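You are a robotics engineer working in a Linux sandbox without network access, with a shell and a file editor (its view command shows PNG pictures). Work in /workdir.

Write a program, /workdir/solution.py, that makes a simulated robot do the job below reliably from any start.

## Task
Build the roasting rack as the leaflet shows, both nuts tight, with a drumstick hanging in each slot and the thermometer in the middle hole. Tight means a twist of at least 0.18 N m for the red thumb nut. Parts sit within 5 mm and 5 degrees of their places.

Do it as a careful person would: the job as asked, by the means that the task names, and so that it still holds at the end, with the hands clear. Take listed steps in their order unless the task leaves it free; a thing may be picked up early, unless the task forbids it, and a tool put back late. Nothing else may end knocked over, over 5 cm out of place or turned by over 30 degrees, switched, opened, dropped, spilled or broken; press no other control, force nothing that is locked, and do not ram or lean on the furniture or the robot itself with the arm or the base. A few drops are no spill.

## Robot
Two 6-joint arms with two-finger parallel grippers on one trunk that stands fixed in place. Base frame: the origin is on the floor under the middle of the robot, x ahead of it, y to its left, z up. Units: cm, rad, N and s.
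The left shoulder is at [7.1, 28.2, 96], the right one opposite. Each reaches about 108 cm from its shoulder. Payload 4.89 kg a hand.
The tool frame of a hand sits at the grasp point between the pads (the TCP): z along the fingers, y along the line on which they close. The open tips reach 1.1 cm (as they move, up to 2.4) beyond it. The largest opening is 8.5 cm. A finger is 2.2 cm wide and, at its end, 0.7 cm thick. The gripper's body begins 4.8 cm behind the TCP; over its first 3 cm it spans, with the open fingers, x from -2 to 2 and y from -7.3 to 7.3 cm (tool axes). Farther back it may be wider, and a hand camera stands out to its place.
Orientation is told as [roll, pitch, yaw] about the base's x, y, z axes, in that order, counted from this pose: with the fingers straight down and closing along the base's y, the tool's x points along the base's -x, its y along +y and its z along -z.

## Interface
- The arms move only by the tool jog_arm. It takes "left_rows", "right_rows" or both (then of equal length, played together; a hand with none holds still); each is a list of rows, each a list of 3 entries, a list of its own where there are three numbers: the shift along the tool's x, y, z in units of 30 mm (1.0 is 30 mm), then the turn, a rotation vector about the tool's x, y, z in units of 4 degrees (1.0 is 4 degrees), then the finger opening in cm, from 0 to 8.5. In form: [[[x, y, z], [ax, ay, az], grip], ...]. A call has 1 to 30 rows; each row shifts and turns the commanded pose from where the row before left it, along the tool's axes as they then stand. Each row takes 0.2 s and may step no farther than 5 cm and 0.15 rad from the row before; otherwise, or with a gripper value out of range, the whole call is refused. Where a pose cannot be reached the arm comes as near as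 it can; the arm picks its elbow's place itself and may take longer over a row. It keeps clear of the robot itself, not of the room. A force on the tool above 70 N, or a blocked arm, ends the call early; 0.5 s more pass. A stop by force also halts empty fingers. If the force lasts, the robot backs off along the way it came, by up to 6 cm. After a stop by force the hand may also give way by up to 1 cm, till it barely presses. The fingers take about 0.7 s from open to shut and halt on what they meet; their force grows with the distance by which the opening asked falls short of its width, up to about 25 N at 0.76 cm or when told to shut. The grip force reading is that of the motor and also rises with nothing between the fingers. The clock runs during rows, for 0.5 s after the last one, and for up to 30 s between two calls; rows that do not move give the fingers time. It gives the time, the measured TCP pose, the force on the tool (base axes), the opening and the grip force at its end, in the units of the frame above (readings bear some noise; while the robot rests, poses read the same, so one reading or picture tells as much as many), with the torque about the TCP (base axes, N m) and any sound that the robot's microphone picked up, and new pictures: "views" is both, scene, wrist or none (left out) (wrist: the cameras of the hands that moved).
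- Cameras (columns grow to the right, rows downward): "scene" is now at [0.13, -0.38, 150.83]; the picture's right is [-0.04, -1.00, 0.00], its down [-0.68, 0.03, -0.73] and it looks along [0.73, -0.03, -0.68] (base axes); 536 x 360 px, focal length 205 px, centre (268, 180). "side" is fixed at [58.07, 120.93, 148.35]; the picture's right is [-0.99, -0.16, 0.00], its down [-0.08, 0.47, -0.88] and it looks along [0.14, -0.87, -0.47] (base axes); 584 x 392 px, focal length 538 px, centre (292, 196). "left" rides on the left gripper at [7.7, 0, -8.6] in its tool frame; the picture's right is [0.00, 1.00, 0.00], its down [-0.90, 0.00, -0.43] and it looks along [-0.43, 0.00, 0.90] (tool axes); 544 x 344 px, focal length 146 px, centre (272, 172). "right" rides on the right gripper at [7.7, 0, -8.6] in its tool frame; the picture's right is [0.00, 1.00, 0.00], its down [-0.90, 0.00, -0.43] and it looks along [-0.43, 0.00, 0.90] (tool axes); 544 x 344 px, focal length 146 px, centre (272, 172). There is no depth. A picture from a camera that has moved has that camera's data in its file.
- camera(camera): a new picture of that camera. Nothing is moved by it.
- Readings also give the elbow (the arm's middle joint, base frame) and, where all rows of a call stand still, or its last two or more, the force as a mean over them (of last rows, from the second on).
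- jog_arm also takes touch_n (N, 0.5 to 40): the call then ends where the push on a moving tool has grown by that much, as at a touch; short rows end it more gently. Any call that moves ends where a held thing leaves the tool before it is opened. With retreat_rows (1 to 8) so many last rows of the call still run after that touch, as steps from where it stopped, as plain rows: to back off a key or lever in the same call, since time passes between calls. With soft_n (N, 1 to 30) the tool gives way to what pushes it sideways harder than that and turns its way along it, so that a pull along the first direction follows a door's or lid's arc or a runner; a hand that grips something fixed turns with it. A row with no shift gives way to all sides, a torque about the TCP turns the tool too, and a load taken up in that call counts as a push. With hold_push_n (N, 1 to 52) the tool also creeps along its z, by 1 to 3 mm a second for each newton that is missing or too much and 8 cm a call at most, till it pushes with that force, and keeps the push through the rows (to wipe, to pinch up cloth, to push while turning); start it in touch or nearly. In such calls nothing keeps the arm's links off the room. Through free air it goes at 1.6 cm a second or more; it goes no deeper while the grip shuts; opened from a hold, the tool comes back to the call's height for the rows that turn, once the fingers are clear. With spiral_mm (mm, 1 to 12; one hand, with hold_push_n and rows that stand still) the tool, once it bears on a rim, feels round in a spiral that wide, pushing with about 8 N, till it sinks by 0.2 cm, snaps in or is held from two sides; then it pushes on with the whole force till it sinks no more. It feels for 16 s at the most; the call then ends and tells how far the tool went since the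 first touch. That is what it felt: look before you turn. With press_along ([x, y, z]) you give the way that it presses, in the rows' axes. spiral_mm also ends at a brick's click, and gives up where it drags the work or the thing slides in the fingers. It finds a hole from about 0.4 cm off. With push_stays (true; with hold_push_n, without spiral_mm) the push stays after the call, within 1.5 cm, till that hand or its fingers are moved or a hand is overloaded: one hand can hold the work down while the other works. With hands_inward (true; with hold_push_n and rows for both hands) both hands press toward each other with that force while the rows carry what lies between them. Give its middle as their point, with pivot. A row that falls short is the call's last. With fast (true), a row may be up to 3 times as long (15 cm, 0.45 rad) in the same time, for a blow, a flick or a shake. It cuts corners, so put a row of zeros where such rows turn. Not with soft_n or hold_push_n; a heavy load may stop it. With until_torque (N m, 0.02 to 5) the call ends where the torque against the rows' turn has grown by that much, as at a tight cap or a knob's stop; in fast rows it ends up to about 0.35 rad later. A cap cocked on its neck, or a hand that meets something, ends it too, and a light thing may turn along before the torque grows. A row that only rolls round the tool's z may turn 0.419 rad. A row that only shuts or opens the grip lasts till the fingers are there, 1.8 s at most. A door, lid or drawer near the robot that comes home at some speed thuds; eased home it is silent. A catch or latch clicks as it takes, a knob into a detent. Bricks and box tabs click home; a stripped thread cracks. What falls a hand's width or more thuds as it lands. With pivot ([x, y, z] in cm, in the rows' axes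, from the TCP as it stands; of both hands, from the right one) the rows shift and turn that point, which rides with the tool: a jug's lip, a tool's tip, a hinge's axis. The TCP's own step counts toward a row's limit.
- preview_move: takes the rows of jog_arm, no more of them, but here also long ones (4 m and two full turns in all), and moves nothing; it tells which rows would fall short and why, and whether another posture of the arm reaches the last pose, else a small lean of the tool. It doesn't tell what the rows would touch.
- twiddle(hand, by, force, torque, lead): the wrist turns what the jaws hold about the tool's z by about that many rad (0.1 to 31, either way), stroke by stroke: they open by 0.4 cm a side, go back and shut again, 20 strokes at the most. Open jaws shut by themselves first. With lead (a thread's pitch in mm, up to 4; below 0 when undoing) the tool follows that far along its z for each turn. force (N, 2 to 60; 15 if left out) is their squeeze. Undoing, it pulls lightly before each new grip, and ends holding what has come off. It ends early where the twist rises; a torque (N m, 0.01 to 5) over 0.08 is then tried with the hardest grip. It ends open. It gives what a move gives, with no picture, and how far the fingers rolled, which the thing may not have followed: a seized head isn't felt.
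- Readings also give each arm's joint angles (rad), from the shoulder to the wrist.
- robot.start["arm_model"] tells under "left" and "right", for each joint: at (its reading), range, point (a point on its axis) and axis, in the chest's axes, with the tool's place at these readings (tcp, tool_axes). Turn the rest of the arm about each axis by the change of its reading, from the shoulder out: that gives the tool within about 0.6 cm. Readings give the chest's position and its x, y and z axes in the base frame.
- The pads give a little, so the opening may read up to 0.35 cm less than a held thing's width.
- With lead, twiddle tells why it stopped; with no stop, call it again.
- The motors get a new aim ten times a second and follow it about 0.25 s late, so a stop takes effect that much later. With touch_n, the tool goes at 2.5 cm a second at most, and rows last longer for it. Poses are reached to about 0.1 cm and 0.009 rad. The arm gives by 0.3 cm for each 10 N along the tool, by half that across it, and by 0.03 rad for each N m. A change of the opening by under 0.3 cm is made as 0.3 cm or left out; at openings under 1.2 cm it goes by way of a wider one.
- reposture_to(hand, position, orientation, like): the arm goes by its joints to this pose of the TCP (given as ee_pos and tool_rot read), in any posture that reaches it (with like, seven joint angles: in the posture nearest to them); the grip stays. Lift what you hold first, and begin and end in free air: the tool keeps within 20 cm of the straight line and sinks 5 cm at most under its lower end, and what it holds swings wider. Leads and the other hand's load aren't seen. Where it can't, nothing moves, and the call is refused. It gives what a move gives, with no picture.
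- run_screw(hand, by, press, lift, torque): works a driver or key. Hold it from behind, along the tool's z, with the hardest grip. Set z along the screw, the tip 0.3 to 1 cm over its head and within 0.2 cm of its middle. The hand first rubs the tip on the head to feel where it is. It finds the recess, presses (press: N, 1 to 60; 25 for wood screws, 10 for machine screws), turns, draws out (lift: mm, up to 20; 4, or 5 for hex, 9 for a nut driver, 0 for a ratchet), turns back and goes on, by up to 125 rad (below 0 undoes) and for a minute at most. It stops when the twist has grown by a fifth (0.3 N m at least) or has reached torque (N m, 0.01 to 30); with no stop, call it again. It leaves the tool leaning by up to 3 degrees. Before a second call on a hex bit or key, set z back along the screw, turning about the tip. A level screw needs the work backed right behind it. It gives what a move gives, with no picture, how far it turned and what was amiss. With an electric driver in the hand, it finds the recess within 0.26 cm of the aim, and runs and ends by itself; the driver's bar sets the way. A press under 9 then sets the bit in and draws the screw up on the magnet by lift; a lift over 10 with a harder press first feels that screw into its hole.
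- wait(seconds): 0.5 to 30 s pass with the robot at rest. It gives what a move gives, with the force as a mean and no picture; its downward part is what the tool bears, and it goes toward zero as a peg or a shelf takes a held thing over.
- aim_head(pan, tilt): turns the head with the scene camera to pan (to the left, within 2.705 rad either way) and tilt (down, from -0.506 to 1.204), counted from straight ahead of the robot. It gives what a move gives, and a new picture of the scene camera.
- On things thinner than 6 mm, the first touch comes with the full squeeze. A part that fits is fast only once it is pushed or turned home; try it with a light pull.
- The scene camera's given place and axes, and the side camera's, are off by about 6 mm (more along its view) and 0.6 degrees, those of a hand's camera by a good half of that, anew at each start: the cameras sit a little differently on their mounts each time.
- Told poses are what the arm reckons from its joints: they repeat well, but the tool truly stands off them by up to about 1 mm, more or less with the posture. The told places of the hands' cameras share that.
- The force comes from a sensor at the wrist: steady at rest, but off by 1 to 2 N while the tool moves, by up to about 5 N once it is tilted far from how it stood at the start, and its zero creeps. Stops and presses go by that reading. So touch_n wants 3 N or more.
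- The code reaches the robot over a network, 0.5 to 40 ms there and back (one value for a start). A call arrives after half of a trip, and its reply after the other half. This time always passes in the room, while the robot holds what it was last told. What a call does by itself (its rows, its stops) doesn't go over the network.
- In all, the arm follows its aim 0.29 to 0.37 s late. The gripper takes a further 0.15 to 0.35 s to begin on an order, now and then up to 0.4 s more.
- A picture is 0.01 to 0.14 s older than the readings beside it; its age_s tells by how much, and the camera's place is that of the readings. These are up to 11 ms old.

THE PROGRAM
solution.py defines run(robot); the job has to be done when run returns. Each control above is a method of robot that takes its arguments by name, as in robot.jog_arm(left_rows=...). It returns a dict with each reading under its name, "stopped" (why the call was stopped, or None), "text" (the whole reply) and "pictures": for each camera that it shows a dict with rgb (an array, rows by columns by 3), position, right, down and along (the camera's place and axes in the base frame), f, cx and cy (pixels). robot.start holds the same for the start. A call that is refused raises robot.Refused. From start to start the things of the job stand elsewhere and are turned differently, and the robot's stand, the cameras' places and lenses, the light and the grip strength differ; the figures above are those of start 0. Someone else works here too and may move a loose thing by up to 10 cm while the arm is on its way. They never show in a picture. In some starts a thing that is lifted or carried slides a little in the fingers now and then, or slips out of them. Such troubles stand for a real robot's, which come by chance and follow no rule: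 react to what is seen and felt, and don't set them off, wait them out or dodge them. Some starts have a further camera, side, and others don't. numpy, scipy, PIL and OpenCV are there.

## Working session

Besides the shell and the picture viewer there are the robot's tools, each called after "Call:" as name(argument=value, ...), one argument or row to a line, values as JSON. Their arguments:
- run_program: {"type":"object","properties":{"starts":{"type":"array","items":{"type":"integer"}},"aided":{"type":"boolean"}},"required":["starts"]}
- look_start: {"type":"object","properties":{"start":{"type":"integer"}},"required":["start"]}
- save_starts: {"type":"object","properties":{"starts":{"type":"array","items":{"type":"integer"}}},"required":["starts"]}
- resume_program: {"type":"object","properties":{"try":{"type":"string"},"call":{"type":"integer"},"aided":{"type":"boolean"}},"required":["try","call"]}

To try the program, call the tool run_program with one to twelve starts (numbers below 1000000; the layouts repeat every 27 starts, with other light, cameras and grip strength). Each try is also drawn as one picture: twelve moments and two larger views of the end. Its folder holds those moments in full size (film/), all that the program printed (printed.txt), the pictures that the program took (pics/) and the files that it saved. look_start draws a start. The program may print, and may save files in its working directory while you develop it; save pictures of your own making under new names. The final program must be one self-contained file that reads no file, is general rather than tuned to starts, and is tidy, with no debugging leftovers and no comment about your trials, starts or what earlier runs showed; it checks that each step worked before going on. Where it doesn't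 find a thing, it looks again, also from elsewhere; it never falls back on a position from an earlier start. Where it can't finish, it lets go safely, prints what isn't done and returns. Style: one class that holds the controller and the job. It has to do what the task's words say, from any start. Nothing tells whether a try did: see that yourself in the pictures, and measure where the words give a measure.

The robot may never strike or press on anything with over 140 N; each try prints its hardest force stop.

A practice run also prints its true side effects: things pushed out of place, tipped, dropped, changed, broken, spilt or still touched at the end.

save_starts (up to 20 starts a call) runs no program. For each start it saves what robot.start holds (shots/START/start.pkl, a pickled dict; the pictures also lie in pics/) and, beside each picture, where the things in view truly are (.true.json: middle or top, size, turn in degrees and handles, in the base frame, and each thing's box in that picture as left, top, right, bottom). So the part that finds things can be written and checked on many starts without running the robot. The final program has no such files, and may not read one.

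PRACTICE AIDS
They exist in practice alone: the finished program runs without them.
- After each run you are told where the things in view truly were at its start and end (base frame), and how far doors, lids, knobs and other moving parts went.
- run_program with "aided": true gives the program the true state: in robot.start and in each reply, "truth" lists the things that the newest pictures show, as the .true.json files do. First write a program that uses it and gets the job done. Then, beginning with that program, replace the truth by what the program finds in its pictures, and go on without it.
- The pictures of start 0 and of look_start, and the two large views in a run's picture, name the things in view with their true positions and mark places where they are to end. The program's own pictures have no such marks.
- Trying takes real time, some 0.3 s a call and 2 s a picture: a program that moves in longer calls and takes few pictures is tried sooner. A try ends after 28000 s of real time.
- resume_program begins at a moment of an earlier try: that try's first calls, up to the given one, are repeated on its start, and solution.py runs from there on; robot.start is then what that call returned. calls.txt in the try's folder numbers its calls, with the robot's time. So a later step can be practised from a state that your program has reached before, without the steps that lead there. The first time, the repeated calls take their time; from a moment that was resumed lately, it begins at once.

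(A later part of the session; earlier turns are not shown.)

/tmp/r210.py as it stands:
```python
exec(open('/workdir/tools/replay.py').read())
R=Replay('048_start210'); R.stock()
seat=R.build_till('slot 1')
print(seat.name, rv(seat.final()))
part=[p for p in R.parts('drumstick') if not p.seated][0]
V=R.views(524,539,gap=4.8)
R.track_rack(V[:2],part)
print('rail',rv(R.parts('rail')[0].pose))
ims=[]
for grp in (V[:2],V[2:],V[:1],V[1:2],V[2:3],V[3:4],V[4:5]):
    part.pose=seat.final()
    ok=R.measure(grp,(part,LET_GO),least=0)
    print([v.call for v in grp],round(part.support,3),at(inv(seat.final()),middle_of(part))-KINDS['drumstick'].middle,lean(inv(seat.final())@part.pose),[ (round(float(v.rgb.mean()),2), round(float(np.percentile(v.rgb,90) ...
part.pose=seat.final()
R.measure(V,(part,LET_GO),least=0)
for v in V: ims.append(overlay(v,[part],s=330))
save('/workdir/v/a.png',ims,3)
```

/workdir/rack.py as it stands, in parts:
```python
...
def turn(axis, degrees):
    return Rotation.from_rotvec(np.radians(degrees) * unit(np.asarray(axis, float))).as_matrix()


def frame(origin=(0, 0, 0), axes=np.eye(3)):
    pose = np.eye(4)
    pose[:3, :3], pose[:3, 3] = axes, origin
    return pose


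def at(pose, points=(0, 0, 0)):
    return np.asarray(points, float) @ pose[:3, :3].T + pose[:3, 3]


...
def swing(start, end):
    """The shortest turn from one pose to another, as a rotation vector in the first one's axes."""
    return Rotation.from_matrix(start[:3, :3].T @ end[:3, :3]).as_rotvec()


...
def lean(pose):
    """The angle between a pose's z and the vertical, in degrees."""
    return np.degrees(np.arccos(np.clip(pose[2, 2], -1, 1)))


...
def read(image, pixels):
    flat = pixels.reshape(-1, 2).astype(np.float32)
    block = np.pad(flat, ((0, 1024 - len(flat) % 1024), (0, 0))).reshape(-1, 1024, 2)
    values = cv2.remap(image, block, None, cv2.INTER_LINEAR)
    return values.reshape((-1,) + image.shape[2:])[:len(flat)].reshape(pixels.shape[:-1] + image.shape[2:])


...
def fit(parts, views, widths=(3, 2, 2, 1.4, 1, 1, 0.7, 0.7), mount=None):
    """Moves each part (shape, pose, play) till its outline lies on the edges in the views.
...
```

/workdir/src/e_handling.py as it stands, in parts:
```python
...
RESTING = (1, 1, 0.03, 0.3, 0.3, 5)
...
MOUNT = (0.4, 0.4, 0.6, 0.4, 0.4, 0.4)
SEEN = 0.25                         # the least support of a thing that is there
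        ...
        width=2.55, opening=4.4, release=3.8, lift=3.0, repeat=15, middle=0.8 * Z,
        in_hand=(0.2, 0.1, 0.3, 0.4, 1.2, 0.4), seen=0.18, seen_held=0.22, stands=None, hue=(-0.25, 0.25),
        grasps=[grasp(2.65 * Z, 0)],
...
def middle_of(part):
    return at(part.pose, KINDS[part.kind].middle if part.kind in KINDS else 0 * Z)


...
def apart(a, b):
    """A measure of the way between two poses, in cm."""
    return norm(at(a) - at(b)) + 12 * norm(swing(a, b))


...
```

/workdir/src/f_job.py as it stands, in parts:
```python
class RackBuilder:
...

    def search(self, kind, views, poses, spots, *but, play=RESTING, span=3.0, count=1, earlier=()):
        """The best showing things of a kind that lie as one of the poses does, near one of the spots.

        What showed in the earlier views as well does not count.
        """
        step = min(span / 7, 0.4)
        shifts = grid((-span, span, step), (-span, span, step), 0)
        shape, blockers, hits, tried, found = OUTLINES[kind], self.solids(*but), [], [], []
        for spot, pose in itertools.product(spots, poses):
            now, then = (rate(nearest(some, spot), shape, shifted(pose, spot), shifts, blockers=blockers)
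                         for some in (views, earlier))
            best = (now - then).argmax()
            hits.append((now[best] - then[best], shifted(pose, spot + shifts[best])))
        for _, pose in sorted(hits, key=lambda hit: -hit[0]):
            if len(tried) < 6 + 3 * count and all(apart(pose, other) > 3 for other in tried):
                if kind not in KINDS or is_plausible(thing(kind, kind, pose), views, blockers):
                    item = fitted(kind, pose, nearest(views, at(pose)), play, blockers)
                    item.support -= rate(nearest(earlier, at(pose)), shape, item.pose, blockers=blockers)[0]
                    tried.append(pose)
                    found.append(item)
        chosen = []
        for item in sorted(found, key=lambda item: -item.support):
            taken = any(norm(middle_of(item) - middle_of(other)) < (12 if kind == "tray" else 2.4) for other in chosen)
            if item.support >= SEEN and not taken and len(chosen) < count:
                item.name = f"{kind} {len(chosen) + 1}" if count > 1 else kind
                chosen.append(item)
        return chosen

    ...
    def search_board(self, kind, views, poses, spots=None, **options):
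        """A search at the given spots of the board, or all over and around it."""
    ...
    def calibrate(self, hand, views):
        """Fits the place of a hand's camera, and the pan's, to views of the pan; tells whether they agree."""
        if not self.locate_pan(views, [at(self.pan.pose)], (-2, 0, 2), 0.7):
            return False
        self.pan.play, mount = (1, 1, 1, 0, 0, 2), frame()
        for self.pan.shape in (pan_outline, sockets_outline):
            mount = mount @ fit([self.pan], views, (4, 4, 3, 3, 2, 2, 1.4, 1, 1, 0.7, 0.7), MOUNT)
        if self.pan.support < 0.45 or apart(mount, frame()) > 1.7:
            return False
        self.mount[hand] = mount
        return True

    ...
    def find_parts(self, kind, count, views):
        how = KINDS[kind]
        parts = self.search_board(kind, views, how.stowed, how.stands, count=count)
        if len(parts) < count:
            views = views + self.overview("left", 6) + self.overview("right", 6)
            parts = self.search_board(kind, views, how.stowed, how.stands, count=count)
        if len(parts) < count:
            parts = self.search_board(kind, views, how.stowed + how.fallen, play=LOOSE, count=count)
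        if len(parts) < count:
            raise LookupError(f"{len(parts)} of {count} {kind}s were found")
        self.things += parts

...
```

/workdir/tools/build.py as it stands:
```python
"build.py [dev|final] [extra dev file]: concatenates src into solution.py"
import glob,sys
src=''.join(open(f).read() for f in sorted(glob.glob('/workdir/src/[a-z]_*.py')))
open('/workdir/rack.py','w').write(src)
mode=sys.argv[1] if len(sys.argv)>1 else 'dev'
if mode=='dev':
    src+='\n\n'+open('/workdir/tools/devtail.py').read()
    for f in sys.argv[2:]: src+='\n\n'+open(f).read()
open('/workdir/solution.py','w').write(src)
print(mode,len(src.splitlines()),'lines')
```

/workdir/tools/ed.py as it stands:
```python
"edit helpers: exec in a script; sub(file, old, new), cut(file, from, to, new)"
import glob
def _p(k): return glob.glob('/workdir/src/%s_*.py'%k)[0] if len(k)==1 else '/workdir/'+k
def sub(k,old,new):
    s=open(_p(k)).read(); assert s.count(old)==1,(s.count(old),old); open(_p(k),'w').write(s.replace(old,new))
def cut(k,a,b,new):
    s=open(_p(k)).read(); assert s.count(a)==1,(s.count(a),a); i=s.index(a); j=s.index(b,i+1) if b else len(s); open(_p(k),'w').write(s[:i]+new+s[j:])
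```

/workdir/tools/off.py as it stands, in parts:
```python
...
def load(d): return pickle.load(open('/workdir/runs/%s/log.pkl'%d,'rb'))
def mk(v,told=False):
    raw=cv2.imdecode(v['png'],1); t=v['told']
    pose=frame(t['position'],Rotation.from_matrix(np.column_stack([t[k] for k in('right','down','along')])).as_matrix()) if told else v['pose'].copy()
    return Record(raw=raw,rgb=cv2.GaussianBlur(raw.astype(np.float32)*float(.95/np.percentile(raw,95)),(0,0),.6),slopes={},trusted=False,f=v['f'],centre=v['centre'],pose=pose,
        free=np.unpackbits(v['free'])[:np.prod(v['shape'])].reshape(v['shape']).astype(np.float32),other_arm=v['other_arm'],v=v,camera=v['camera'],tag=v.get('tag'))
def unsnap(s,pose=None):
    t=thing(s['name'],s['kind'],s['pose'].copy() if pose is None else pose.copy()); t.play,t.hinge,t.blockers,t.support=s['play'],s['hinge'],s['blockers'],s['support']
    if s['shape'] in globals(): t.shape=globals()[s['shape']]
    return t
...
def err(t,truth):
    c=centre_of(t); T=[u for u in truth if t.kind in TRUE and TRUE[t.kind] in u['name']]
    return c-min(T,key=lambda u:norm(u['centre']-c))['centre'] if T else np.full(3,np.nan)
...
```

```bash
cd /workdir; cat > /tmp/e2.py <<'E'
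exec(open('/workdir/tools/ed.py').read())
sub('f','''        if self.pan.support < 0.45 or apart(mount, frame()) > 1.7:
''','''        correction = np.r_[at(mount), np.degrees(swing(frame(), mount))]
        if self.pan.support < 0.45 or np.any(np.abs(correction) > 3.5 * np.array(MOUNT)):
''')
sub('f','''play=RESTING, span=3.0, count=1, earlier=()):''','''play=RESTING, span=3.0, count=1, earlier=(), least=SEEN):''')
sub('f','''if item.support >= SEEN and not taken''','''if item.support >= least and not taken''')
sub('f','''            parts = self.search_board(kind, views, how.stowed, how.stands, count=count)
        if len(parts) < count:
            parts = self.search_board(kind, views, how.stowed + ''','''            parts = self.search_board(kind, views, how.stowed, how.stands, count=count, least=0.75 * SEEN)
        if len(parts) < count:
            parts = self.search_board(kind, views, how.stowed + ''')
E
python /tmp/e2.py
cat > /tmp/nh.py <<'E'
exec(open('/workdir/tools/off.py').read())
R=[]
for run in sorted(glob.glob('/workdir/runs/04[2-7]_*/log.pkl')):
    L=pickle.load(open(run,'rb'))
    for n,e in enumerate(L['log']):
        A=e['after']
        if len(A)==2 and A[0]['kind'] in('nut','drumstick') and A[0]['support']<{'nut':.31,'drumstick':.22}[A[0]['kind']]:
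            views=[mk(L['views'][i]) for i in e['views']]; truth=[u for i in e['views'] for u in L['views'][i]['truth']]
            P=[unsnap(a,b) for a,b in zip(A,e['before'])]; fit(P,views)
            print(run.split('/')[3],n,A[0]['kind'],round(A[0]['support'],2),round(P[0].support,2),err(P[0],truth)-err(P[1],truth))
E
python /tmp/nh.py; python tools/calls.py 048_start210 195 310 3 0.7 | head -20;  sed -n '200,305p' runs/048_start210/calls.txt | awk '{printf "%s %s; ",$1,$4}'
```

```text
042_start181 29 nut 0.29 0.3 [ 0.11  0.08 -0.09]
042_start181 31 nut 0.27 0.28 [ 0.13  0.09 -0.19]
042_start181 33 nut 0.28 0.29 [ 0.07  0.09 -0.07]
042_start181 40 nut 0.27 0.28 [-0.04  0.05 -0.03]
042_start190 28 nut 0.25 0.26 [-0.1   0.    0.02]
042_start190 30 nut 0.25 0.25 [-0.23  0.06  0.09]
045_start202 10 nut 0.27 0.28 [-0.04 -0.   -0.2 ]
046_start306 30 nut 0.3 0.32 [ 0.28 -0.01 -0.34]
046_start306 32 nut 0.31 0.32 [ 0.26  0.   -0.44]
046_start307 29 nut 0.31 0.32 [-0.11 -0.17 -0.01]
046_start307 31 nut 0.3 0.31 [-0.12 -0.17  0.09]
046_start309 32 nut 0.26 0.27 [ 0.04 -0.03 -0.38]
047_start309 29 nut 0.24 0.26 [ 0.1   0.1  -0.36]
047_start309 31 nut 0.26 0.27 [ 0.04  0.1  -0.29]
047_start309 41 nut 0.3 0.31 [ 0.16 -0.04 -0.12]
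047_start309 90 drumstick 0.21 0.21 [ 0.35 -0.08 -0.06]
047_start310 35 nut 0.31 0.31 [-0.08 -0.1   0.  ]
047_start310 88 drumstick 0.21 0.23 [ 0.02 -0.12 -0.05]
202 /234_right.png [ 81.24 -14.68 105.94] [ 0.46  0.11 -0.88]
204 s/236_left.png [ 66.07   0.64 103.16] [ 0.86 -0.49 -0.16]
207 /240_right.png [ 81.57 -14.77 104.79] [ 0.46  0.12 -0.88]
209 s/242_left.png [ 66.07   0.63 103.16] [ 0.86 -0.49 -0.16]
301 /344_right.png [ 79.83 -13.96 106.24] [ 0.49  0.07 -0.87]
304 s/347_left.png [65.66  2.56 93.13] [ 0.42 -0.11 -0.9 ]
307 s/350_left.png [65.68  2.6  90.16] [ 0.41 -0.11 -0.9 ]
200 jog_arm; 201 wait; 202 camera; 203 wait; 204 camera; 205 jog_arm; 206 wait; 207 camera; 208 wait; 209 camera; 210 jog_arm; 211 jog_arm; 212 jog_arm; 213 wait; 214 jog_arm; 215 wait; 216 jog_arm; 217 wait; 218 jog_arm; 219 jog_arm; 220 jog_arm; 221 wait; 222 jog_arm; 223 wait; 224 jog_arm; 225 wait; 226 jog_arm; 227 jog_arm; 228 jog_arm; 229 wait; 230 jog_arm; 231 wait; 232 jog_arm; 233 wait; 234 jog_arm; 235 jog_arm; 236 jog_arm; 237 wait; 238 jog_arm; 239 wait; 240 jog_arm; 241 wait; 242 jog_arm; 243 jog_arm; 244 jog_arm; 245 wait; 246 jog_arm; 247 wait; 248 jog_arm; 249 wait; 250 jog_arm; 251 jog_arm; 252 jog_arm; 253 wait; 254 jog_arm; 255 wait; 256 jog_arm; 257 wait; 258 jog_arm; 259 jog_arm; 260 jog_arm; 261 wait; 262 jog_arm; 263 wait; 264 jog_arm; 265 wait; 266 jog_arm; 267 jog_arm; 268 jog_arm; 269 wait; 270 jog_arm; 271 wait; 272 jog_arm; 273 wait; 274 jog_arm; 275 jog_arm; 276 jog_arm; 277 wait; 278 jog_arm; 279 wait; 280 jog_arm; 281 wait; 282 jog_arm; 283 jog_arm; 284 jog_arm; 285 wait; 286 jog_arm; 287 wait; 288 jog_arm; 289 wait; 290 jog_arm; 291 jog_arm; 292 jog_arm; 293 jog_arm; 294 twiddle; 295 twiddle; 296 twiddle; 297 jog_arm; 298 wait; 299 jog_arm; 300 wait; 301 camera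; 302 jog_arm; 303 wait; 304 camera; 305 jog_arm; 
```

```bash
cd /workdir; cat > /tmp/nh2.py <<'E'
exec(open('/workdir/tools/off.py').read())
R={}
for run in sorted(glob.glob('/workdir/runs/04[67]_*/log.pkl')):
    L=pickle.load(open(run,'rb')); last=-9
    for n,e in enumerate(L['log']):
        A=e['after']
        if len(A)==2 and A[0]['kind']=='nut' and n>last+3:
            last=n
            views=[mk(L['views'][i]) for i in e['views']]; truth=[u for i in e['views'] for u in L['views'][i]['truth']]
            H=A[0]['pose']@A[0]['hinge']
            for name,M in dict(none=frame(),x4=frame(.4*X),z4=frame(-.4*Z),z8=frame(-.8*Z),x8=frame(.8*X),t8=frame(axes=turn(Y,8)),t20=frame(axes=turn(Y,20))).items():
                P=[unsnap(a,b) for a,b in zip(A,e['before'])]
                c=frame(middle_of(unsnap(A[0])),H[:3,:3]); P[0].pose=c@M@inv(c)@A[0]['pose']; fit(P,views)
                R.setdefault(name,[]).append((P[0].support,norm((middle_of(P[0])-middle_of(unsnap(A[0])))[:2]),lean(inv(A[0]['pose'])@P[0].pose)))
for k,v in R.items(): v=np.array(v); print(k,len(v),'support',np.percentile(v[:,0],(0,10,50,90)),'xy err',np.percentile(v[:,1],(50,90,100)),'lean',np.median(v[:,2]).round(1))
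E
python /tmp/nh2.py
```

```text
none 49 support [0.25 0.32 0.41 0.53] xy err [0.01 0.06 0.11] lean 0.2
x4 49 support [0.26 0.32 0.41 0.53] xy err [0.02 0.04 0.14] lean 0.2
z4 49 support [0.25 0.33 0.4  0.52] xy err [0.01 0.07 0.11] lean 0.1
z8 49 support [0.21 0.3  0.38 0.49] xy err [0.02 0.08 0.59] lean 0.2
x8 49 support [0.01 0.07 0.4  0.55] xy err [0.04 0.73 0.97] lean 0.3
t8 49 support [0.2  0.3  0.4  0.52] xy err [0.05 0.08 0.14] lean 7.3
t20 49 support [0.19 0.23 0.28 0.43] xy err [0.12 0.18 0.24] lean 19.8
```

```bash
cd /workdir; python - <<'E'
exec(open('/workdir/tools/ed.py').read())
sub('e','seen=0.18, seen_held=0.22,','seen=0.18, seen_held=0.18,')
E
ls -d runs/0[2-4]*_start* | awk -F'[/_]' '$2>=29' | wc -l; grep -H "slipped" runs/0[234]*/printed.txt | cut -c1-140; for r in 046_start309 042_start188; do grep -n -B12 -A14 "rail slipped" runs/$r/dev.txt | cut -c1-170; done
```

```text
110
runs/026_start5/printed.txt:Trouble with the right nut: the nut 1 slipped out of the fingers.
runs/026_start5/printed.txt:Trouble with the drumstick in slot 1: the drumstick 4 slipped out of the fingers.
runs/028_start5/printed.txt:Trouble with the left nut: the nut 2 slipped out of the fingers.
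runs/029_start114/printed.txt:Trouble with the left nut: the nut 2 slipped out of the fingers.
runs/029_start8/printed.txt:Trouble with the right nut: the nut 2 slipped out of the fingers.
runs/032_start128/printed.txt:Trouble with the post in the left socket: the post 2 slipped out of the fingers.
runs/032_start132/printed.txt:Trouble with the post in the right socket: the post 1 slipped out of the fingers.
runs/032_start134/printed.txt:Trouble with the right nut: the nut 1 slipped out of the fingers.
runs/032_start134/printed.txt:Trouble with the right nut: the nut 1 slipped out of the fingers.
runs/032_start134/printed.txt:Trouble with the drumstick in slot 3: the drumstick 2 slipped out of the fingers.
runs/032_start134/printed.txt:Trouble with the thermometer: the thermometer slipped out of the fingers.
runs/032_start5/printed.txt:Trouble with the rail: the rail slipped out of the fingers.
runs/032_start5/printed.txt:Trouble with the left nut: the nut 2 slipped out of the fingers.
runs/032_start5/printed.txt:Trouble with the drumstick in slot 3: the drumstick 5 slipped out of the fingers.
runs/032_start5/printed.txt:Trouble with the drumstick in slot 2: the drumstick 6 slipped out of the fingers.
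runs/032_start5/printed.txt:Trouble with the drumstick in slot 4: the drumstick 4 slipped out of the fingers.
runs/032_start5/printed.txt:Trouble with the drumstick in slot 5: the drumstick 1 slipped out of the fingers.
runs/034_start146/printed.txt:Trouble with the left nut: the nut 1 slipped out of the fingers.
runs/038_start145/printed.txt:Trouble with the drumstick in slot 3: the drumstick 1 slipped out of the fingers.
runs/041_start202/printed.txt:Trouble with the drumstick in slot 4: the drumstick 5 slipped out of the fingers.
runs/041_start202/printed.txt:Trouble with the drumstick in slot 4: the drumstick 5 slipped out of the fingers.
runs/041_start203/printed.txt:Trouble with the drumstick in slot 3: the drumstick 4 slipped out of the fingers.
runs/041_start206/printed.txt:Trouble with the rail: the rail slipped out of the fingers.
runs/042_start188/printed.txt:Trouble with the rail: the rail slipped out of the fingers.
runs/046_start309/printed.txt:Trouble with the rail: the rail slipped out of the fingers.
runs/046_start309/printed.txt:Trouble with the left nut: the nut 2 slipped out of the fingers.
75- 276.8   #160 inspect left post 2 the post in the left socket
76- 281.7     M19 post 2 sup 0.43 at [83.91 24.66 84.59] lean 0.2/0 E[-0.19  0.06 -0.01] mv 0.27
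77- 281.7 #165 install the rail
78- 282.9   #166 take left rail
79- 298.2     M20 rail sup 0.49 at [97.22  6.08 77.04] lean 0.2/0 E[0.12 0.08 0.04] mv 0.08
80- 300.2     M21 rail sup 0.50 at [97.19  6.07 77.06] lean 0.3/0 E[0.09 0.07 0.06] mv 0.03
81- 301.2     #175 feel left
82- 303.3       -> False short [ 0.03 -0.07 -0.07] p [94.24, 6.14, 78.59] F [-0.7, 0.5, 4.4] T [-0.04, 0.29, -0.03] gap 4.83/0.1
83- 303.3     #176 close_on left rail
84- 306.4       -> p [94.27, 6.12, 78.5] F [-0.2, 0.5, 2.4] T [-0.11, 0.22, -0.06] gap 4.23/36.1
85- 306.4     #179 jog_arm STOP stopped in row 5 (left hand): the held thing left the tool; the commanded pose is now the measured one
86- 307.8   #179 align left the rail
87: 311.7     !!! the rail slipped out of the fingers
88- 311.7   #180 find_again rail
89- 347.4     search rail 0.5s 1
90- 347.4     S22 rail sup 0.52 at [97.25  6.11 77.05] lean 0.3/0 E[0.25 0.11 0.05]
91- 347.4     #202 identify rail
92- 370.5       -> I23 True rail sup 0.42 at [97.13  6.13 77.02] lean 0.3/0 E[0.13 0.13 0.02] axis [-0.  0.  1.]
93- 370.5   #215 take left rail
94- 384.9     M24 rail sup 0.51 at [97.18  6.13 77.03] lean 0.0/0 E[0.18 0.13 0.03] mv 0.06
95- 387.1     M25 rail sup 0.49 at [97.19  6.13 77.06] lean 0.1/0 E[0.19 0.13 0.06] mv 0.02
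96- 388.1     #222 feel left
97- 390.1       -> False short [-0.05  0.01 -0.09] p [94.31, 6.12, 78.6] F [-0.4, 0.2, 4.5] T [-0.05, 0.24, -0.05] gap 4.83/0.1
98- 390.1     #223 close_on left rail
99- 393.1       -> p [94.29, 6.16, 78.48] F [-0.5, 0.5, 2.8] T [-0.03, 0.25, -0.03] gap 4.23/36.7
100- 394.7   #226 align left the rail
101- 403.8     M26 rail sup 0.42 at [78.08  6.06 94.86] lean 1.2/0 E[0.18 0.06 0.06] mv 0.18
68- 274.2   #150 release left post 1
69- 279.3   #153 inspect left post 1 the post in the left socket
70- 282.6     M19 post 1 sup 0.47 at [89.25 29.49 84.38] lean 0.3/0 E[-0.05 -0.11 -0.22] mv 0.09
71- 282.6 #158 install the rail
72- 283.7   #159 take left rail
73- 297.6     M20 rail sup 0.45 at [102.12  10.95  76.91] lean 0.1/0 E[ 0.02 -0.05 -0.09] mv 0.08
74- 299.7     M21 rail sup 0.50 at [102.06  10.94  76.92] lean 0.2/0 E[-0.04 -0.06 -0.08] mv 0.07
75- 300.8     #168 feel left
76- 302.9       -> False short [-0.01  0.03 -0.11] p [99.14, 5.27, 78.5] F [-0.4, 0.8, 4.0] T [-0.1, 0.29, -0.13] gap 4.76/0.1
77- 302.9     #169 close_on left rail
78- 305.9       -> p [99.12, 5.26, 78.47] F [-0.4, 1.5, 3.3] T [-0.15, 0.31, -0.11] gap 4.24/25.5
79- 305.9     #172 jog_arm STOP stopped in row 5 (left hand): the held thing left the tool; the commanded pose is now the measured one
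80: 307.7     !!! the rail slipped out of the fingers
81- 307.7   #172 find_again rail
82- 347.0     search rail 0.5s 1
83- 347.0     S22 rail sup 0.55 at [102.08  10.98  76.94] lean 0.2/0 E[-0.02 -0.12 -0.06]
84- 347.0     #196 identify rail
85- 370.0       -> I23 True rail sup 0.48 at [101.92  10.94  76.82] lean 0.1/0 E[-0.18 -0.16 -0.18] axis [-0.  0.  1.]
86- 370.0   #209 take left rail
87- 388.8     M24 rail sup 0.46 at [102.22  11.01  76.87] lean 0.0/0 E[ 0.12 -0.09 -0.13] mv 0.31
88- 390.8     M25 rail sup 0.50 at [102.1   11.    76.91] lean 0.1/0 E[-0.   -0.1  -0.09] mv 0.14
89- 391.9     #218 feel left
90- 393.8       -> False short [ 0.09  0.02 -0.02] p [99.06, 5.35, 78.39] F [-0.3, 0.5, 3.4] T [-0.06, 0.25, -0.06] gap 4.8/0.1
91- 393.8     #219 close_on left rail
92- 396.8       -> p [99.17, 5.36, 78.39] F [-1.0, 0.9, 3.3] T [-0.19, 0.21, -0.14] gap 4.24/25.6
93- 398.5   #222 align left the rail
94- 407.4     M26 rail sup 0.50 at [83.25 10.9  94.58] lean 0.4/0 E[ 0.05 -0.1  -0.02] mv 0.18
```

```bash
cd /workdir; python tools/build.py final; awk 'length>120' solution.py; python -m pyflakes solution.py 2>&1 | head; python -c "import solution"; cp solution.py backup/final_049.py; rm -rf backup/src_049; cp -r src backup/src_049; rm -f /tmp/stock_*; python /tmp/r210.py | head -4
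```

```text
final 1635 lines
python3.13: No module named pyflakes
the drumstick in slot 1 [88.1  -8.25 87.88  0.    0.   -0.01]
rail [88.51  6.01 92.78 -0.   -0.   -1.18]
[525, 527] 0.274 [ 0.24  0.07 -0.02] 1.2623383741731289 [(0.42, 0.79), (0.52, 0.93)]
[531, 534, 538] 0.281 [ 0.31  0.1  -0.12] 0.7241774626408746 [(0.39, 0.86), (0.41, 0.82), (0.46, 0.86)]
```

Call:
run_program(
  starts=[216,217,218,219,220,221,222,223],
)

```text
start 216: the program ran to its end; ended at 1315 s after 630 calls; force stops 0; side effects: none; picture: runs/049_start216/film.png
truly, at the start (base frame, cm): rack post middle [70.5, 39.5, 84.6], turned -90.0 degrees; rack post middle [70.5, 32.5, 84.6], turned -90.0 degrees; slotted rail middle [97.0, 1.0, 77.0], turned -90.0 degrees; spiced drumstick middle [87.0, 41.0, 77.9], turned -90.0 degrees; spiced drumstick middle [87.0, 34.4, 77.9], turned -90.0 degrees; spiced drumstick middle [87.0, 27.8, 77.9], turned -90.0 degrees; spiced drumstick middle [87.0, -25.8, 77.9], turned -90.0 degrees; spiced drumstick middle [87.0, -32.4, 77.9], turned -90.0 degrees; spiced drumstick middle [87.0, -39.0, 77.9], turned -90.0 degrees; oven thermometer middle [70.5, -37.5, 80.1], turned -90.0 degrees; red thumb nut middle [66.9, 0.5, 76.2], turned -21.0 degrees; red thumb nut middle [68.0, -14.7, 76.2], turned -77.0 degrees; ribbed meat tray middle [87.0, 34.4, 76.3], turned -90.0 degrees
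truly, at the end (base frame, cm): rack post middle [84.3, 19.8, 84.6], turned -92.0 degrees; rack post middle [84.2, -17.4, 84.6], turned -91.0 degrees; slotted rail middle [84.1, 1.2, 92.5], turned -90.0 degrees; spiced drumstick middle [83.1, 4.0, 87.8], turned -91.0 degrees; spiced drumstick middle [83.1, 9.6, 87.8], turned -75.0 degrees; spiced drumstick middle [83.1, 15.4, 87.8], turned -70.0 degrees; spiced drumstick middle [83.2, -12.9, 87.8], turned -81.0 degrees; spiced drumstick middle [83.2, -7.3, 87.8], turned -76.0 degrees; spiced drumstick middle [83.2, -1.7, 87.8], turned -63.0 degrees; oven thermometer middle [85.8, 1.2, 89.9], turned -90.0 degrees; red thumb nut middle [84.3, 19.8, 93.5], turned -36.0 degrees; red thumb nut middle [84.2, -17.4, 93.5], turned -95.0 degrees
The rack is built.

start 217: the program ran to its end; ended at 1332 s after 620 calls; force stops 0; side effects: none; picture: runs/049_start217/film.png
truly, at the start (base frame, cm): rack post middle [75.5, 39.5, 84.6], turned -90.0 degrees; rack post middle [75.5, 32.5, 84.6], turned -90.0 degrees; slotted rail middle [102.0, 1.0, 77.0], turned -90.0 degrees; spiced drumstick middle [92.0, 41.0, 77.9], turned -90.0 degrees; spiced drumstick middle [92.0, 34.4, 77.9], turned -90.0 degrees; spiced drumstick middle [92.0, 27.8, 77.9], turned -90.0 degrees; spiced drumstick middle [92.0, -25.8, 77.9], turned -90.0 degrees; spiced drumstick middle [92.0, -32.4, 77.9], turned -90.0 degrees; spiced drumstick middle [92.0, -39.0, 77.9], turned -90.0 degrees; oven thermometer middle [75.5, -37.5, 80.1], turned -90.0 degrees; red thumb nut middle [69.9, -7.6, 76.2], turned -59.0 degrees; red thumb nut middle [72.1, -32.4, 76.2], turned 166.0 degrees; ribbed meat tray middle [92.0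, -32.4, 76.3], turned -90.0 degrees
truly, at the end (base frame, cm): rack post middle [89.2, 19.7, 84.6], turned -92.0 degrees; rack post middle [89.3, -17.4, 84.6], turned -90.0 degrees; slotted rail middle [89.2, 1.3, 92.5], turned -90.0 degrees; spiced drumstick middle [88.3, 4.1, 87.8], turned -86.0 degrees; spiced drumstick middle [88.1, 9.8, 87.8], turned -63.0 degrees; spiced drumstick middle [88.2, 15.6, 87.8], turned -69.0 degrees; spiced drumstick middle [88.4, -12.8, 87.8], turned -87.0 degrees; spiced drumstick middle [88.3, -7.1, 87.8], turned -87.0 degrees; spiced drumstick middle [88.3, -1.5, 87.8], turned -62.0 degrees; oven thermometer middle [90.8, 1.4, 89.9], turned -90.0 degrees; red thumb nut middle [89.1, 19.7, 93.5], turned -71.0 degrees; red thumb nut middle [89.3, -17.4, 93.5], turned 159.0 degrees
The rack is built.

start 218: the program ran to its end; ended at 1360 s after 647 calls; force stops 0; side effects: none; picture: runs/049_start218/film.png
truly, at the start (base frame, cm): rack post middle [70.5, 39.5, 84.6], turned -90.0 degrees; rack post middle [70.5, 32.5, 84.6], turned -90.0 degrees; slotted rail middle [97.0, 1.0, 77.0], turned -90.0 degrees; spiced drumstick middle [87.0, 41.0, 77.9], turned -90.0 degrees; spiced drumstick middle [87.0, 34.4, 77.9], turned -90.0 degrees; spiced drumstick middle [87.0, 27.8, 77.9], turned -90.0 degrees; spiced drumstick middle [87.0, -25.8, 77.9], turned -90.0 degrees; spiced drumstick middle [87.0, -32.4, 77.9], turned -90.0 degrees; spiced drumstick middle [87.0, -39.0, 77.9], turned -90.0 degrees; oven thermometer middle [70.5, -37.5, 80.1], turned -90.0 degrees; red thumb nut middle [67.8, -31.0, 76.2], turned -41.0 degrees; red thumb nut middle [70.2, -5.4, 76.2], turned 131.0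 degrees; ribbed meat tray middle [87.0, 34.4, 76.3], turned -90.0 degrees; ribbed meat tray middle [87.0, -32.4, 76.3], turned -90.0 degrees
truly, at the end (base frame, cm): rack post middle [84.2, -17.5, 84.6], turned -91.0 degrees; rack post middle [84.2, 19.7, 84.6], turned -92.0 degrees; slotted rail middle [84.0, 1.3, 92.5], turned -90.0 degrees; spiced drumstick middle [83.1, 4.1, 87.8], turned -93.0 degrees; spiced drumstick middle [83.1, 9.7, 87.8], turned -76.0 degrees; spiced drumstick middle [83.0, 15.5, 87.8], turned -69.0 degrees; spiced drumstick middle [83.1, -13.1, 87.8], turned -81.0 degrees; spiced drumstick middle [83.1, -7.4, 87.8], turned -75.0 degrees; spiced drumstick middle [83.1, -1.6, 87.8], turned -63.0 degrees; oven thermometer middle [85.6, 1.3, 89.9], turned -90.0 degrees; red thumb nut middle [84.2, -17.5, 93.5], turned -60.0 degrees; red thumb nut middle [84.2, 19.7, 93.5], turned 108.0 degrees
The rack is built.

start 219: the program ran to its end; ended at 1429 s after 687 calls; force stops 0; side effects: none; picture: runs/049_start219/film.png
truly, at the start (base frame, cm): rack post middle [70.5, 44.5, 84.6], turned -90.0 degrees; rack post middle [70.5, 37.5, 84.6], turned -90.0 degrees; slotted rail middle [97.0, 6.0, 77.0], turned -90.0 degrees; spiced drumstick middle [87.0, 46.0, 77.9], turned -90.0 degrees; spiced drumstick middle [87.0, 39.4, 77.9], turned -90.0 degrees; spiced drumstick middle [87.0, 32.8, 77.9], turned -90.0 degrees; spiced drumstick middle [87.0, -20.8, 77.9], turned -90.0 degrees; spiced drumstick middle [87.0, -27.4, 77.9], turned -90.0 degrees; spiced drumstick middle [87.0, -34.0, 77.9], turned -90.0 degrees; oven thermometer middle [70.5, -32.5, 80.1], turned -90.0 degrees; red thumb nut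 middle [73.8, -9.7, 76.2], turned 166.0 degrees; red thumb nut middle [66.4, -9.8, 76.2], turned 142.0 degrees
truly, at the end (base frame, cm): rack post middle [84.2, 24.7, 84.6], turned -92.0 degrees; rack post middle [84.2, -12.6, 84.6], turned -92.0 degrees; slotted rail middle [84.0, 6.0, 92.5], turned -90.0 degrees; spiced drumstick middle [83.1, 8.9, 87.8], turned -97.0 degrees; spiced drumstick middle [83.0, 14.6, 87.8], turned -69.0 degrees; spiced drumstick middle [83.0, 20.2, 87.8], turned -69.0 degrees; spiced drumstick middle [83.2, -8.1, 87.8], turned -81.0 degrees; spiced drumstick middle [83.1, 3.2, 87.8], turned -83.0 degrees; spiced drumstick middle [83.2, -2.5, 87.8], turned -111.0 degrees; oven thermometer middle [85.9, 6.1, 89.9], turned -89.0 degrees; red thumb nut middle [84.2, 24.7, 93.5], turned 157.0 degrees; red thumb nut middle [84.2, -12.6, 93.5], turned 125.0 degrees
Trouble with the drumstick in slot 3: the drumstick 6 slipped out of the fingers.
The rack is built.

start 220: the program ran to its end; ended at 1445 s after 685 calls; force stops 0; side effects: none; picture: runs/049_start220/film.png
truly, at the start (base frame, cm): rack post middle [70.5, 49.5, 84.6], turned -90.0 degrees; rack post middle [70.5, 42.5, 84.6], turned -90.0 degrees; slotted rail middle [97.0, 11.0, 77.0], turned -90.0 degrees; spiced drumstick middle [87.0, 51.0, 77.9], turned -90.0 degrees; spiced drumstick middle [87.0, 44.4, 77.9], turned -90.0 degrees; spiced drumstick middle [87.0, 37.8, 77.9], turned -90.0 degrees; spiced drumstick middle [87.0, -15.8, 77.9], turned -90.0 degrees; spiced drumstick middle [87.0, -22.4, 77.9], turned -90.0 degrees; spiced drumstick middle [87.0, -29.0, 77.9], turned -90.0 degrees; oven thermometer middle [70.5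, -27.5, 80.1], turned -90.0 degrees; red thumb nut middle [65.7, 15.4, 76.2], turned 42.0 degrees; red thumb nut middle [67.6, 9.8, 76.2], turned -158.0 degrees; ribbed meat tray middle [87.0, -22.4, 76.3], turned -90.0 degrees
truly, at the end (base frame, cm): rack post middle [84.2, 29.9, 84.6], turned -92.0 degrees; rack post middle [84.1, -7.3, 84.6], turned -91.0 degrees; slotted rail middle [84.0, 11.4, 92.5], turned -90.0 degrees; spiced drumstick middle [83.0, 14.2, 87.8], turned -98.0 degrees; spiced drumstick middle [83.0, 19.8, 87.8], turned -71.0 degrees; spiced drumstick middle [83.0, 25.6, 87.8], turned -70.0 degrees; spiced drumstick middle [83.1, -2.9, 87.8], turned -79.0 degrees; spiced drumstick middle [83.1, 2.8, 87.8], turned -80.0 degrees; spiced drumstick middle [83.1, 8.6, 87.8], turned -63.0 degrees; oven thermometer middle [85.7, 11.5, 89.9], turned -89.0 degrees; red thumb nut middle [84.2, 29.9, 93.5], turned -18.0 degrees; red thumb nut middle [84.0, -7.3, 93.5], turned 178.0 degrees
The rack is built.

start 221: the program ran to its end; ended at 1557 s after 710 calls; force stops 0; side effects: none; picture: runs/049_start221/film.png
truly, at the start (base frame, cm): rack post middle [75.5, 34.5, 84.6], turned -90.0 degrees; rack post middle [75.5, 27.5, 84.6], turned -90.0 degrees; slotted rail middle [102.1, -4.0, 77.0], turned -90.0 degrees; spiced drumstick middle [92.0, 36.0, 77.9], turned -90.0 degrees; spiced drumstick middle [92.0, 29.4, 77.9], turned -90.0 degrees; spiced drumstick middle [92.0, 22.8, 77.9], turned -90.0 degrees; spiced drumstick middle [92.0, -30.8, 77.9], turned -90.0 degrees; spiced drumstick middle [92.0, -37.4, 77.9], turned -90.0 degrees; spiced drumstick middle [92.0, -44.0, 77.9], turned -90.0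 degrees; oven thermometer middle [75.5, -42.5, 80.1], turned -90.0 degrees; red thumb nut middle [104.3, -33.1, 76.2], turned -124.0 degrees; red thumb nut middle [71.4, -25.1, 76.2], turned -86.0 degrees; ribbed meat tray middle [92.0, -37.4, 76.3], turned -90.0 degrees; ribbed meat tray middle [92.0, 29.4, 76.3], turned -90.0 degrees; white prep board middle [88.0, -4.0, 78.4], turned -90.0 degrees; drip pan middle [89.5, -4.0, 77.2], turned -90.0 degrees
truly, at the end (base frame, cm): rack post middle [89.1, 14.7, 84.6], turned -92.0 degrees; rack post middle [89.2, -22.5, 84.6], turned -91.0 degrees; slotted rail middle [89.0, -3.8, 92.5], turned -89.0 degrees; spiced drumstick middle [88.0, -0.9, 87.8], turned -86.0 degrees; spiced drumstick middle [87.9, 4.6, 87.8], turned -63.0 degrees; spiced drumstick middle [87.9, 10.3, 87.8], turned -69.0 degrees; spiced drumstick middle [88.2, -18.0, 87.8], turned -86.0 degrees; spiced drumstick middle [88.1, -12.3, 87.8], turned -81.0 degrees; spiced drumstick middle [88.1, -6.7, 87.8], turned -63.0 degrees; oven thermometer middle [90.7, -3.9, 89.9], turned -89.0 degrees; red thumb nut middle [89.1, 14.7, 93.5], turned -149.0 degrees; red thumb nut middle [89.2, -22.5, 93.5], turned -105.0 degrees
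The rack is built.

start 222: the program ran to its end; ended at 1414 s after 647 calls; force stops 0; side effects: none; picture: runs/049_start222/film.png
truly, at the start (base frame, cm): rack post middle [70.5, 49.5, 84.6], turned -90.0 degrees; rack post middle [70.5, 42.5, 84.6], turned -90.0 degrees; slotted rail middle [97.0, 11.0, 77.0], turned -90.0 degrees; spiced drumstick middle [87.0, 51.0, 77.9], turned -90.0 degrees; spiced drumstick middle [87.0, 44.4, 77.9], turned -90.0 degrees; spiced drumstick middle [87.0, 37.8, 77.9], turned -90.0 degrees; spiced drumstick middle [87.0, -15.8, 77.9], turned -90.0 degrees; spiced drumstick middle [87.0, -22.4, 77.9], turned -90.0 degrees; spiced drumstick middle [87.0, -29.0, 77.9], turned -90.0 degrees; oven thermometer middle [70.5, -27.5, 80.1], turned -90.0 degrees; red thumb nut middle [72.9, 2.6, 76.2], turned -148.0 degrees; red thumb nut middle [99.2, -12.8, 76.2], turned -171.0 degrees; ribbed meat tray middle [87.0, 44.4, 76.3], turned -90.0 degrees
truly, at the end (base frame, cm): rack post middle [84.1, 29.6, 84.6], turned -91.0 degrees; rack post middle [84.0, -7.5, 84.6], turned -91.0 degrees; slotted rail middle [83.8, 11.1, 92.5], turned -90.0 degrees; spiced drumstick middle [82.9, 14.0, 87.8], turned -99.0 degrees; spiced drumstick middle [82.8, 19.6, 87.8], turned -75.0 degrees; spiced drumstick middle [82.7, 25.3, 87.8], turned -69.0 degrees; spiced drumstick middle [82.8, -3.1, 87.8], turned -74.0 degrees; spiced drumstick middle [82.7, 2.6, 87.8], turned -81.0 degrees; spiced drumstick middle [82.9, 8.3, 87.8], turned -64.0 degrees; oven thermometer middle [85.5, 11.1, 90.0], turned -90.0 degrees; red thumb nut middle [84.0, -7.5, 93.5], turned -169.0 degrees; red thumb nut middle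 [84.0, 29.6, 93.5], turned -178.0 degrees
The rack is built.

start 223: the program ran to its end; ended at 1342 s after 640 calls; force stops 0; side effects: none; picture: runs/049_start223/film.png
truly, at the start (base frame, cm): rack post middle [70.5, 34.5, 84.6], turned -90.0 degrees; rack post middle [70.5, 27.5, 84.6], turned -90.0 degrees; slotted rail middle [97.0, -4.0, 77.0], turned -90.0 degrees; spiced drumstick middle [87.0, 36.0, 77.9], turned -90.0 degrees; spiced drumstick middle [87.0, 29.4, 77.9], turned -90.0 degrees; spiced drumstick middle [87.0, 22.8, 77.9], turned -90.0 degrees; spiced drumstick middle [87.0, -30.8, 77.9], turned -90.0 degrees; spiced drumstick middle [87.0, -37.4, 77.9], turned -90.0 degrees; spiced drumstick middle [87.0, -44.0, 77.9], turned -90.0 degrees; oven thermometer middle [70.5, -42.5, 80.1], turned -90.0 degrees; red thumb nut middle [72.5, -9.8, 76.2], turned -172.0 degrees; red thumb nut middle [65.3, -18.3, 76.2], turned 44.0 degrees
truly, at the end (base frame, cm): rack post middle [84.2, 14.6, 84.6], turned -92.0 degrees; rack post middle [84.2, -22.5, 84.6], turned -90.0 degrees; slotted rail middle [84.0, -3.9, 92.5], turned -90.0 degrees; spiced drumstick middle [83.0, 4.6, 87.8], turned -96.0 degrees; spiced drumstick middle [83.1, -1.0, 87.8], turned -66.0 degrees; spiced drumstick middle [83.0, 10.2, 87.8], turned -73.0 degrees; spiced drumstick middle [83.2, -18.0, 87.8], turned -82.0 degrees; spiced drumstick middle [83.2, -12.3, 87.8], turned -73.0 degrees; spiced drumstick middle [83.1, -6.7, 87.8], turned -62.0 degrees; oven thermometer middle [85.8, -3.9, 89.9], turned -89.0 degrees; red thumb nut middle [84.2, 14.6, 93.5], turned 162.0 degrees; red thumb nut middle [84.2, -22.5, 93.5],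 turned 22.0 degrees
The rack is built.
```

View /workdir/runs/049_start219/film.png

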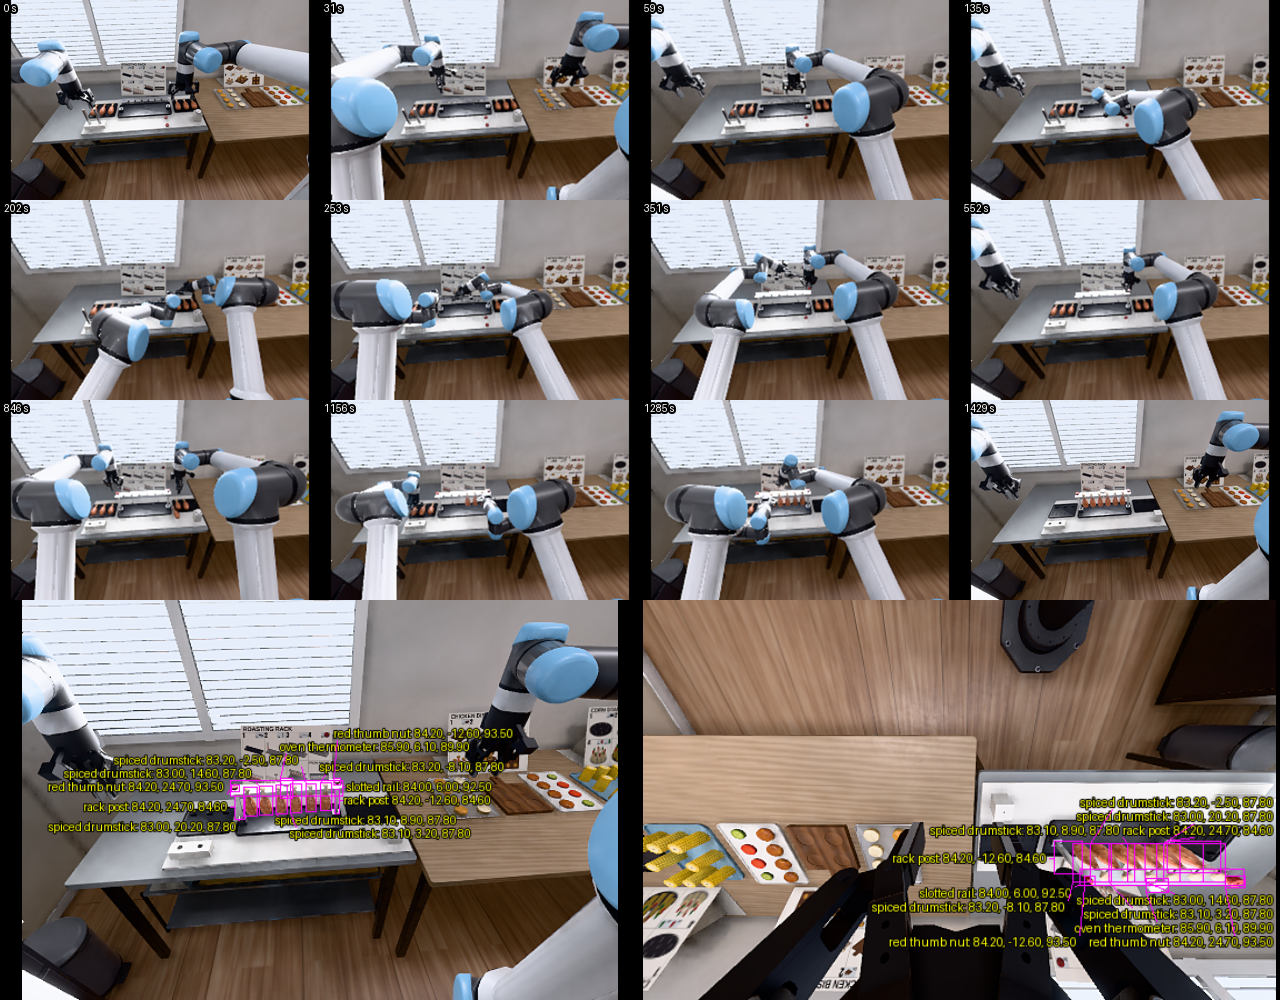

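```bash
cd /workdir; cat start0/pics/000_scene.true.json 2>/dev/null | head -50; ls start0 start0/pics runs/049_start219 runs/049_start219/film
```

```text
runs/049_start219:
calls.txt
film
film.png
pics
printed.txt
solution.py

runs/049_start219/film:
00_0s.png
01_31s.png
02_59s.png
03_135s.png
04_202s.png
05_253s.png
06_351s.png
07_552s.png
08_846s.png
09_1156s.png
10_1285s.png
11_1429s.png

start0:
pics

start0/pics:
000_left.json
000_left.png
000_right.json
000_right.png
000_scene.json
000_scene.png
000_side.json
000_side.png
```

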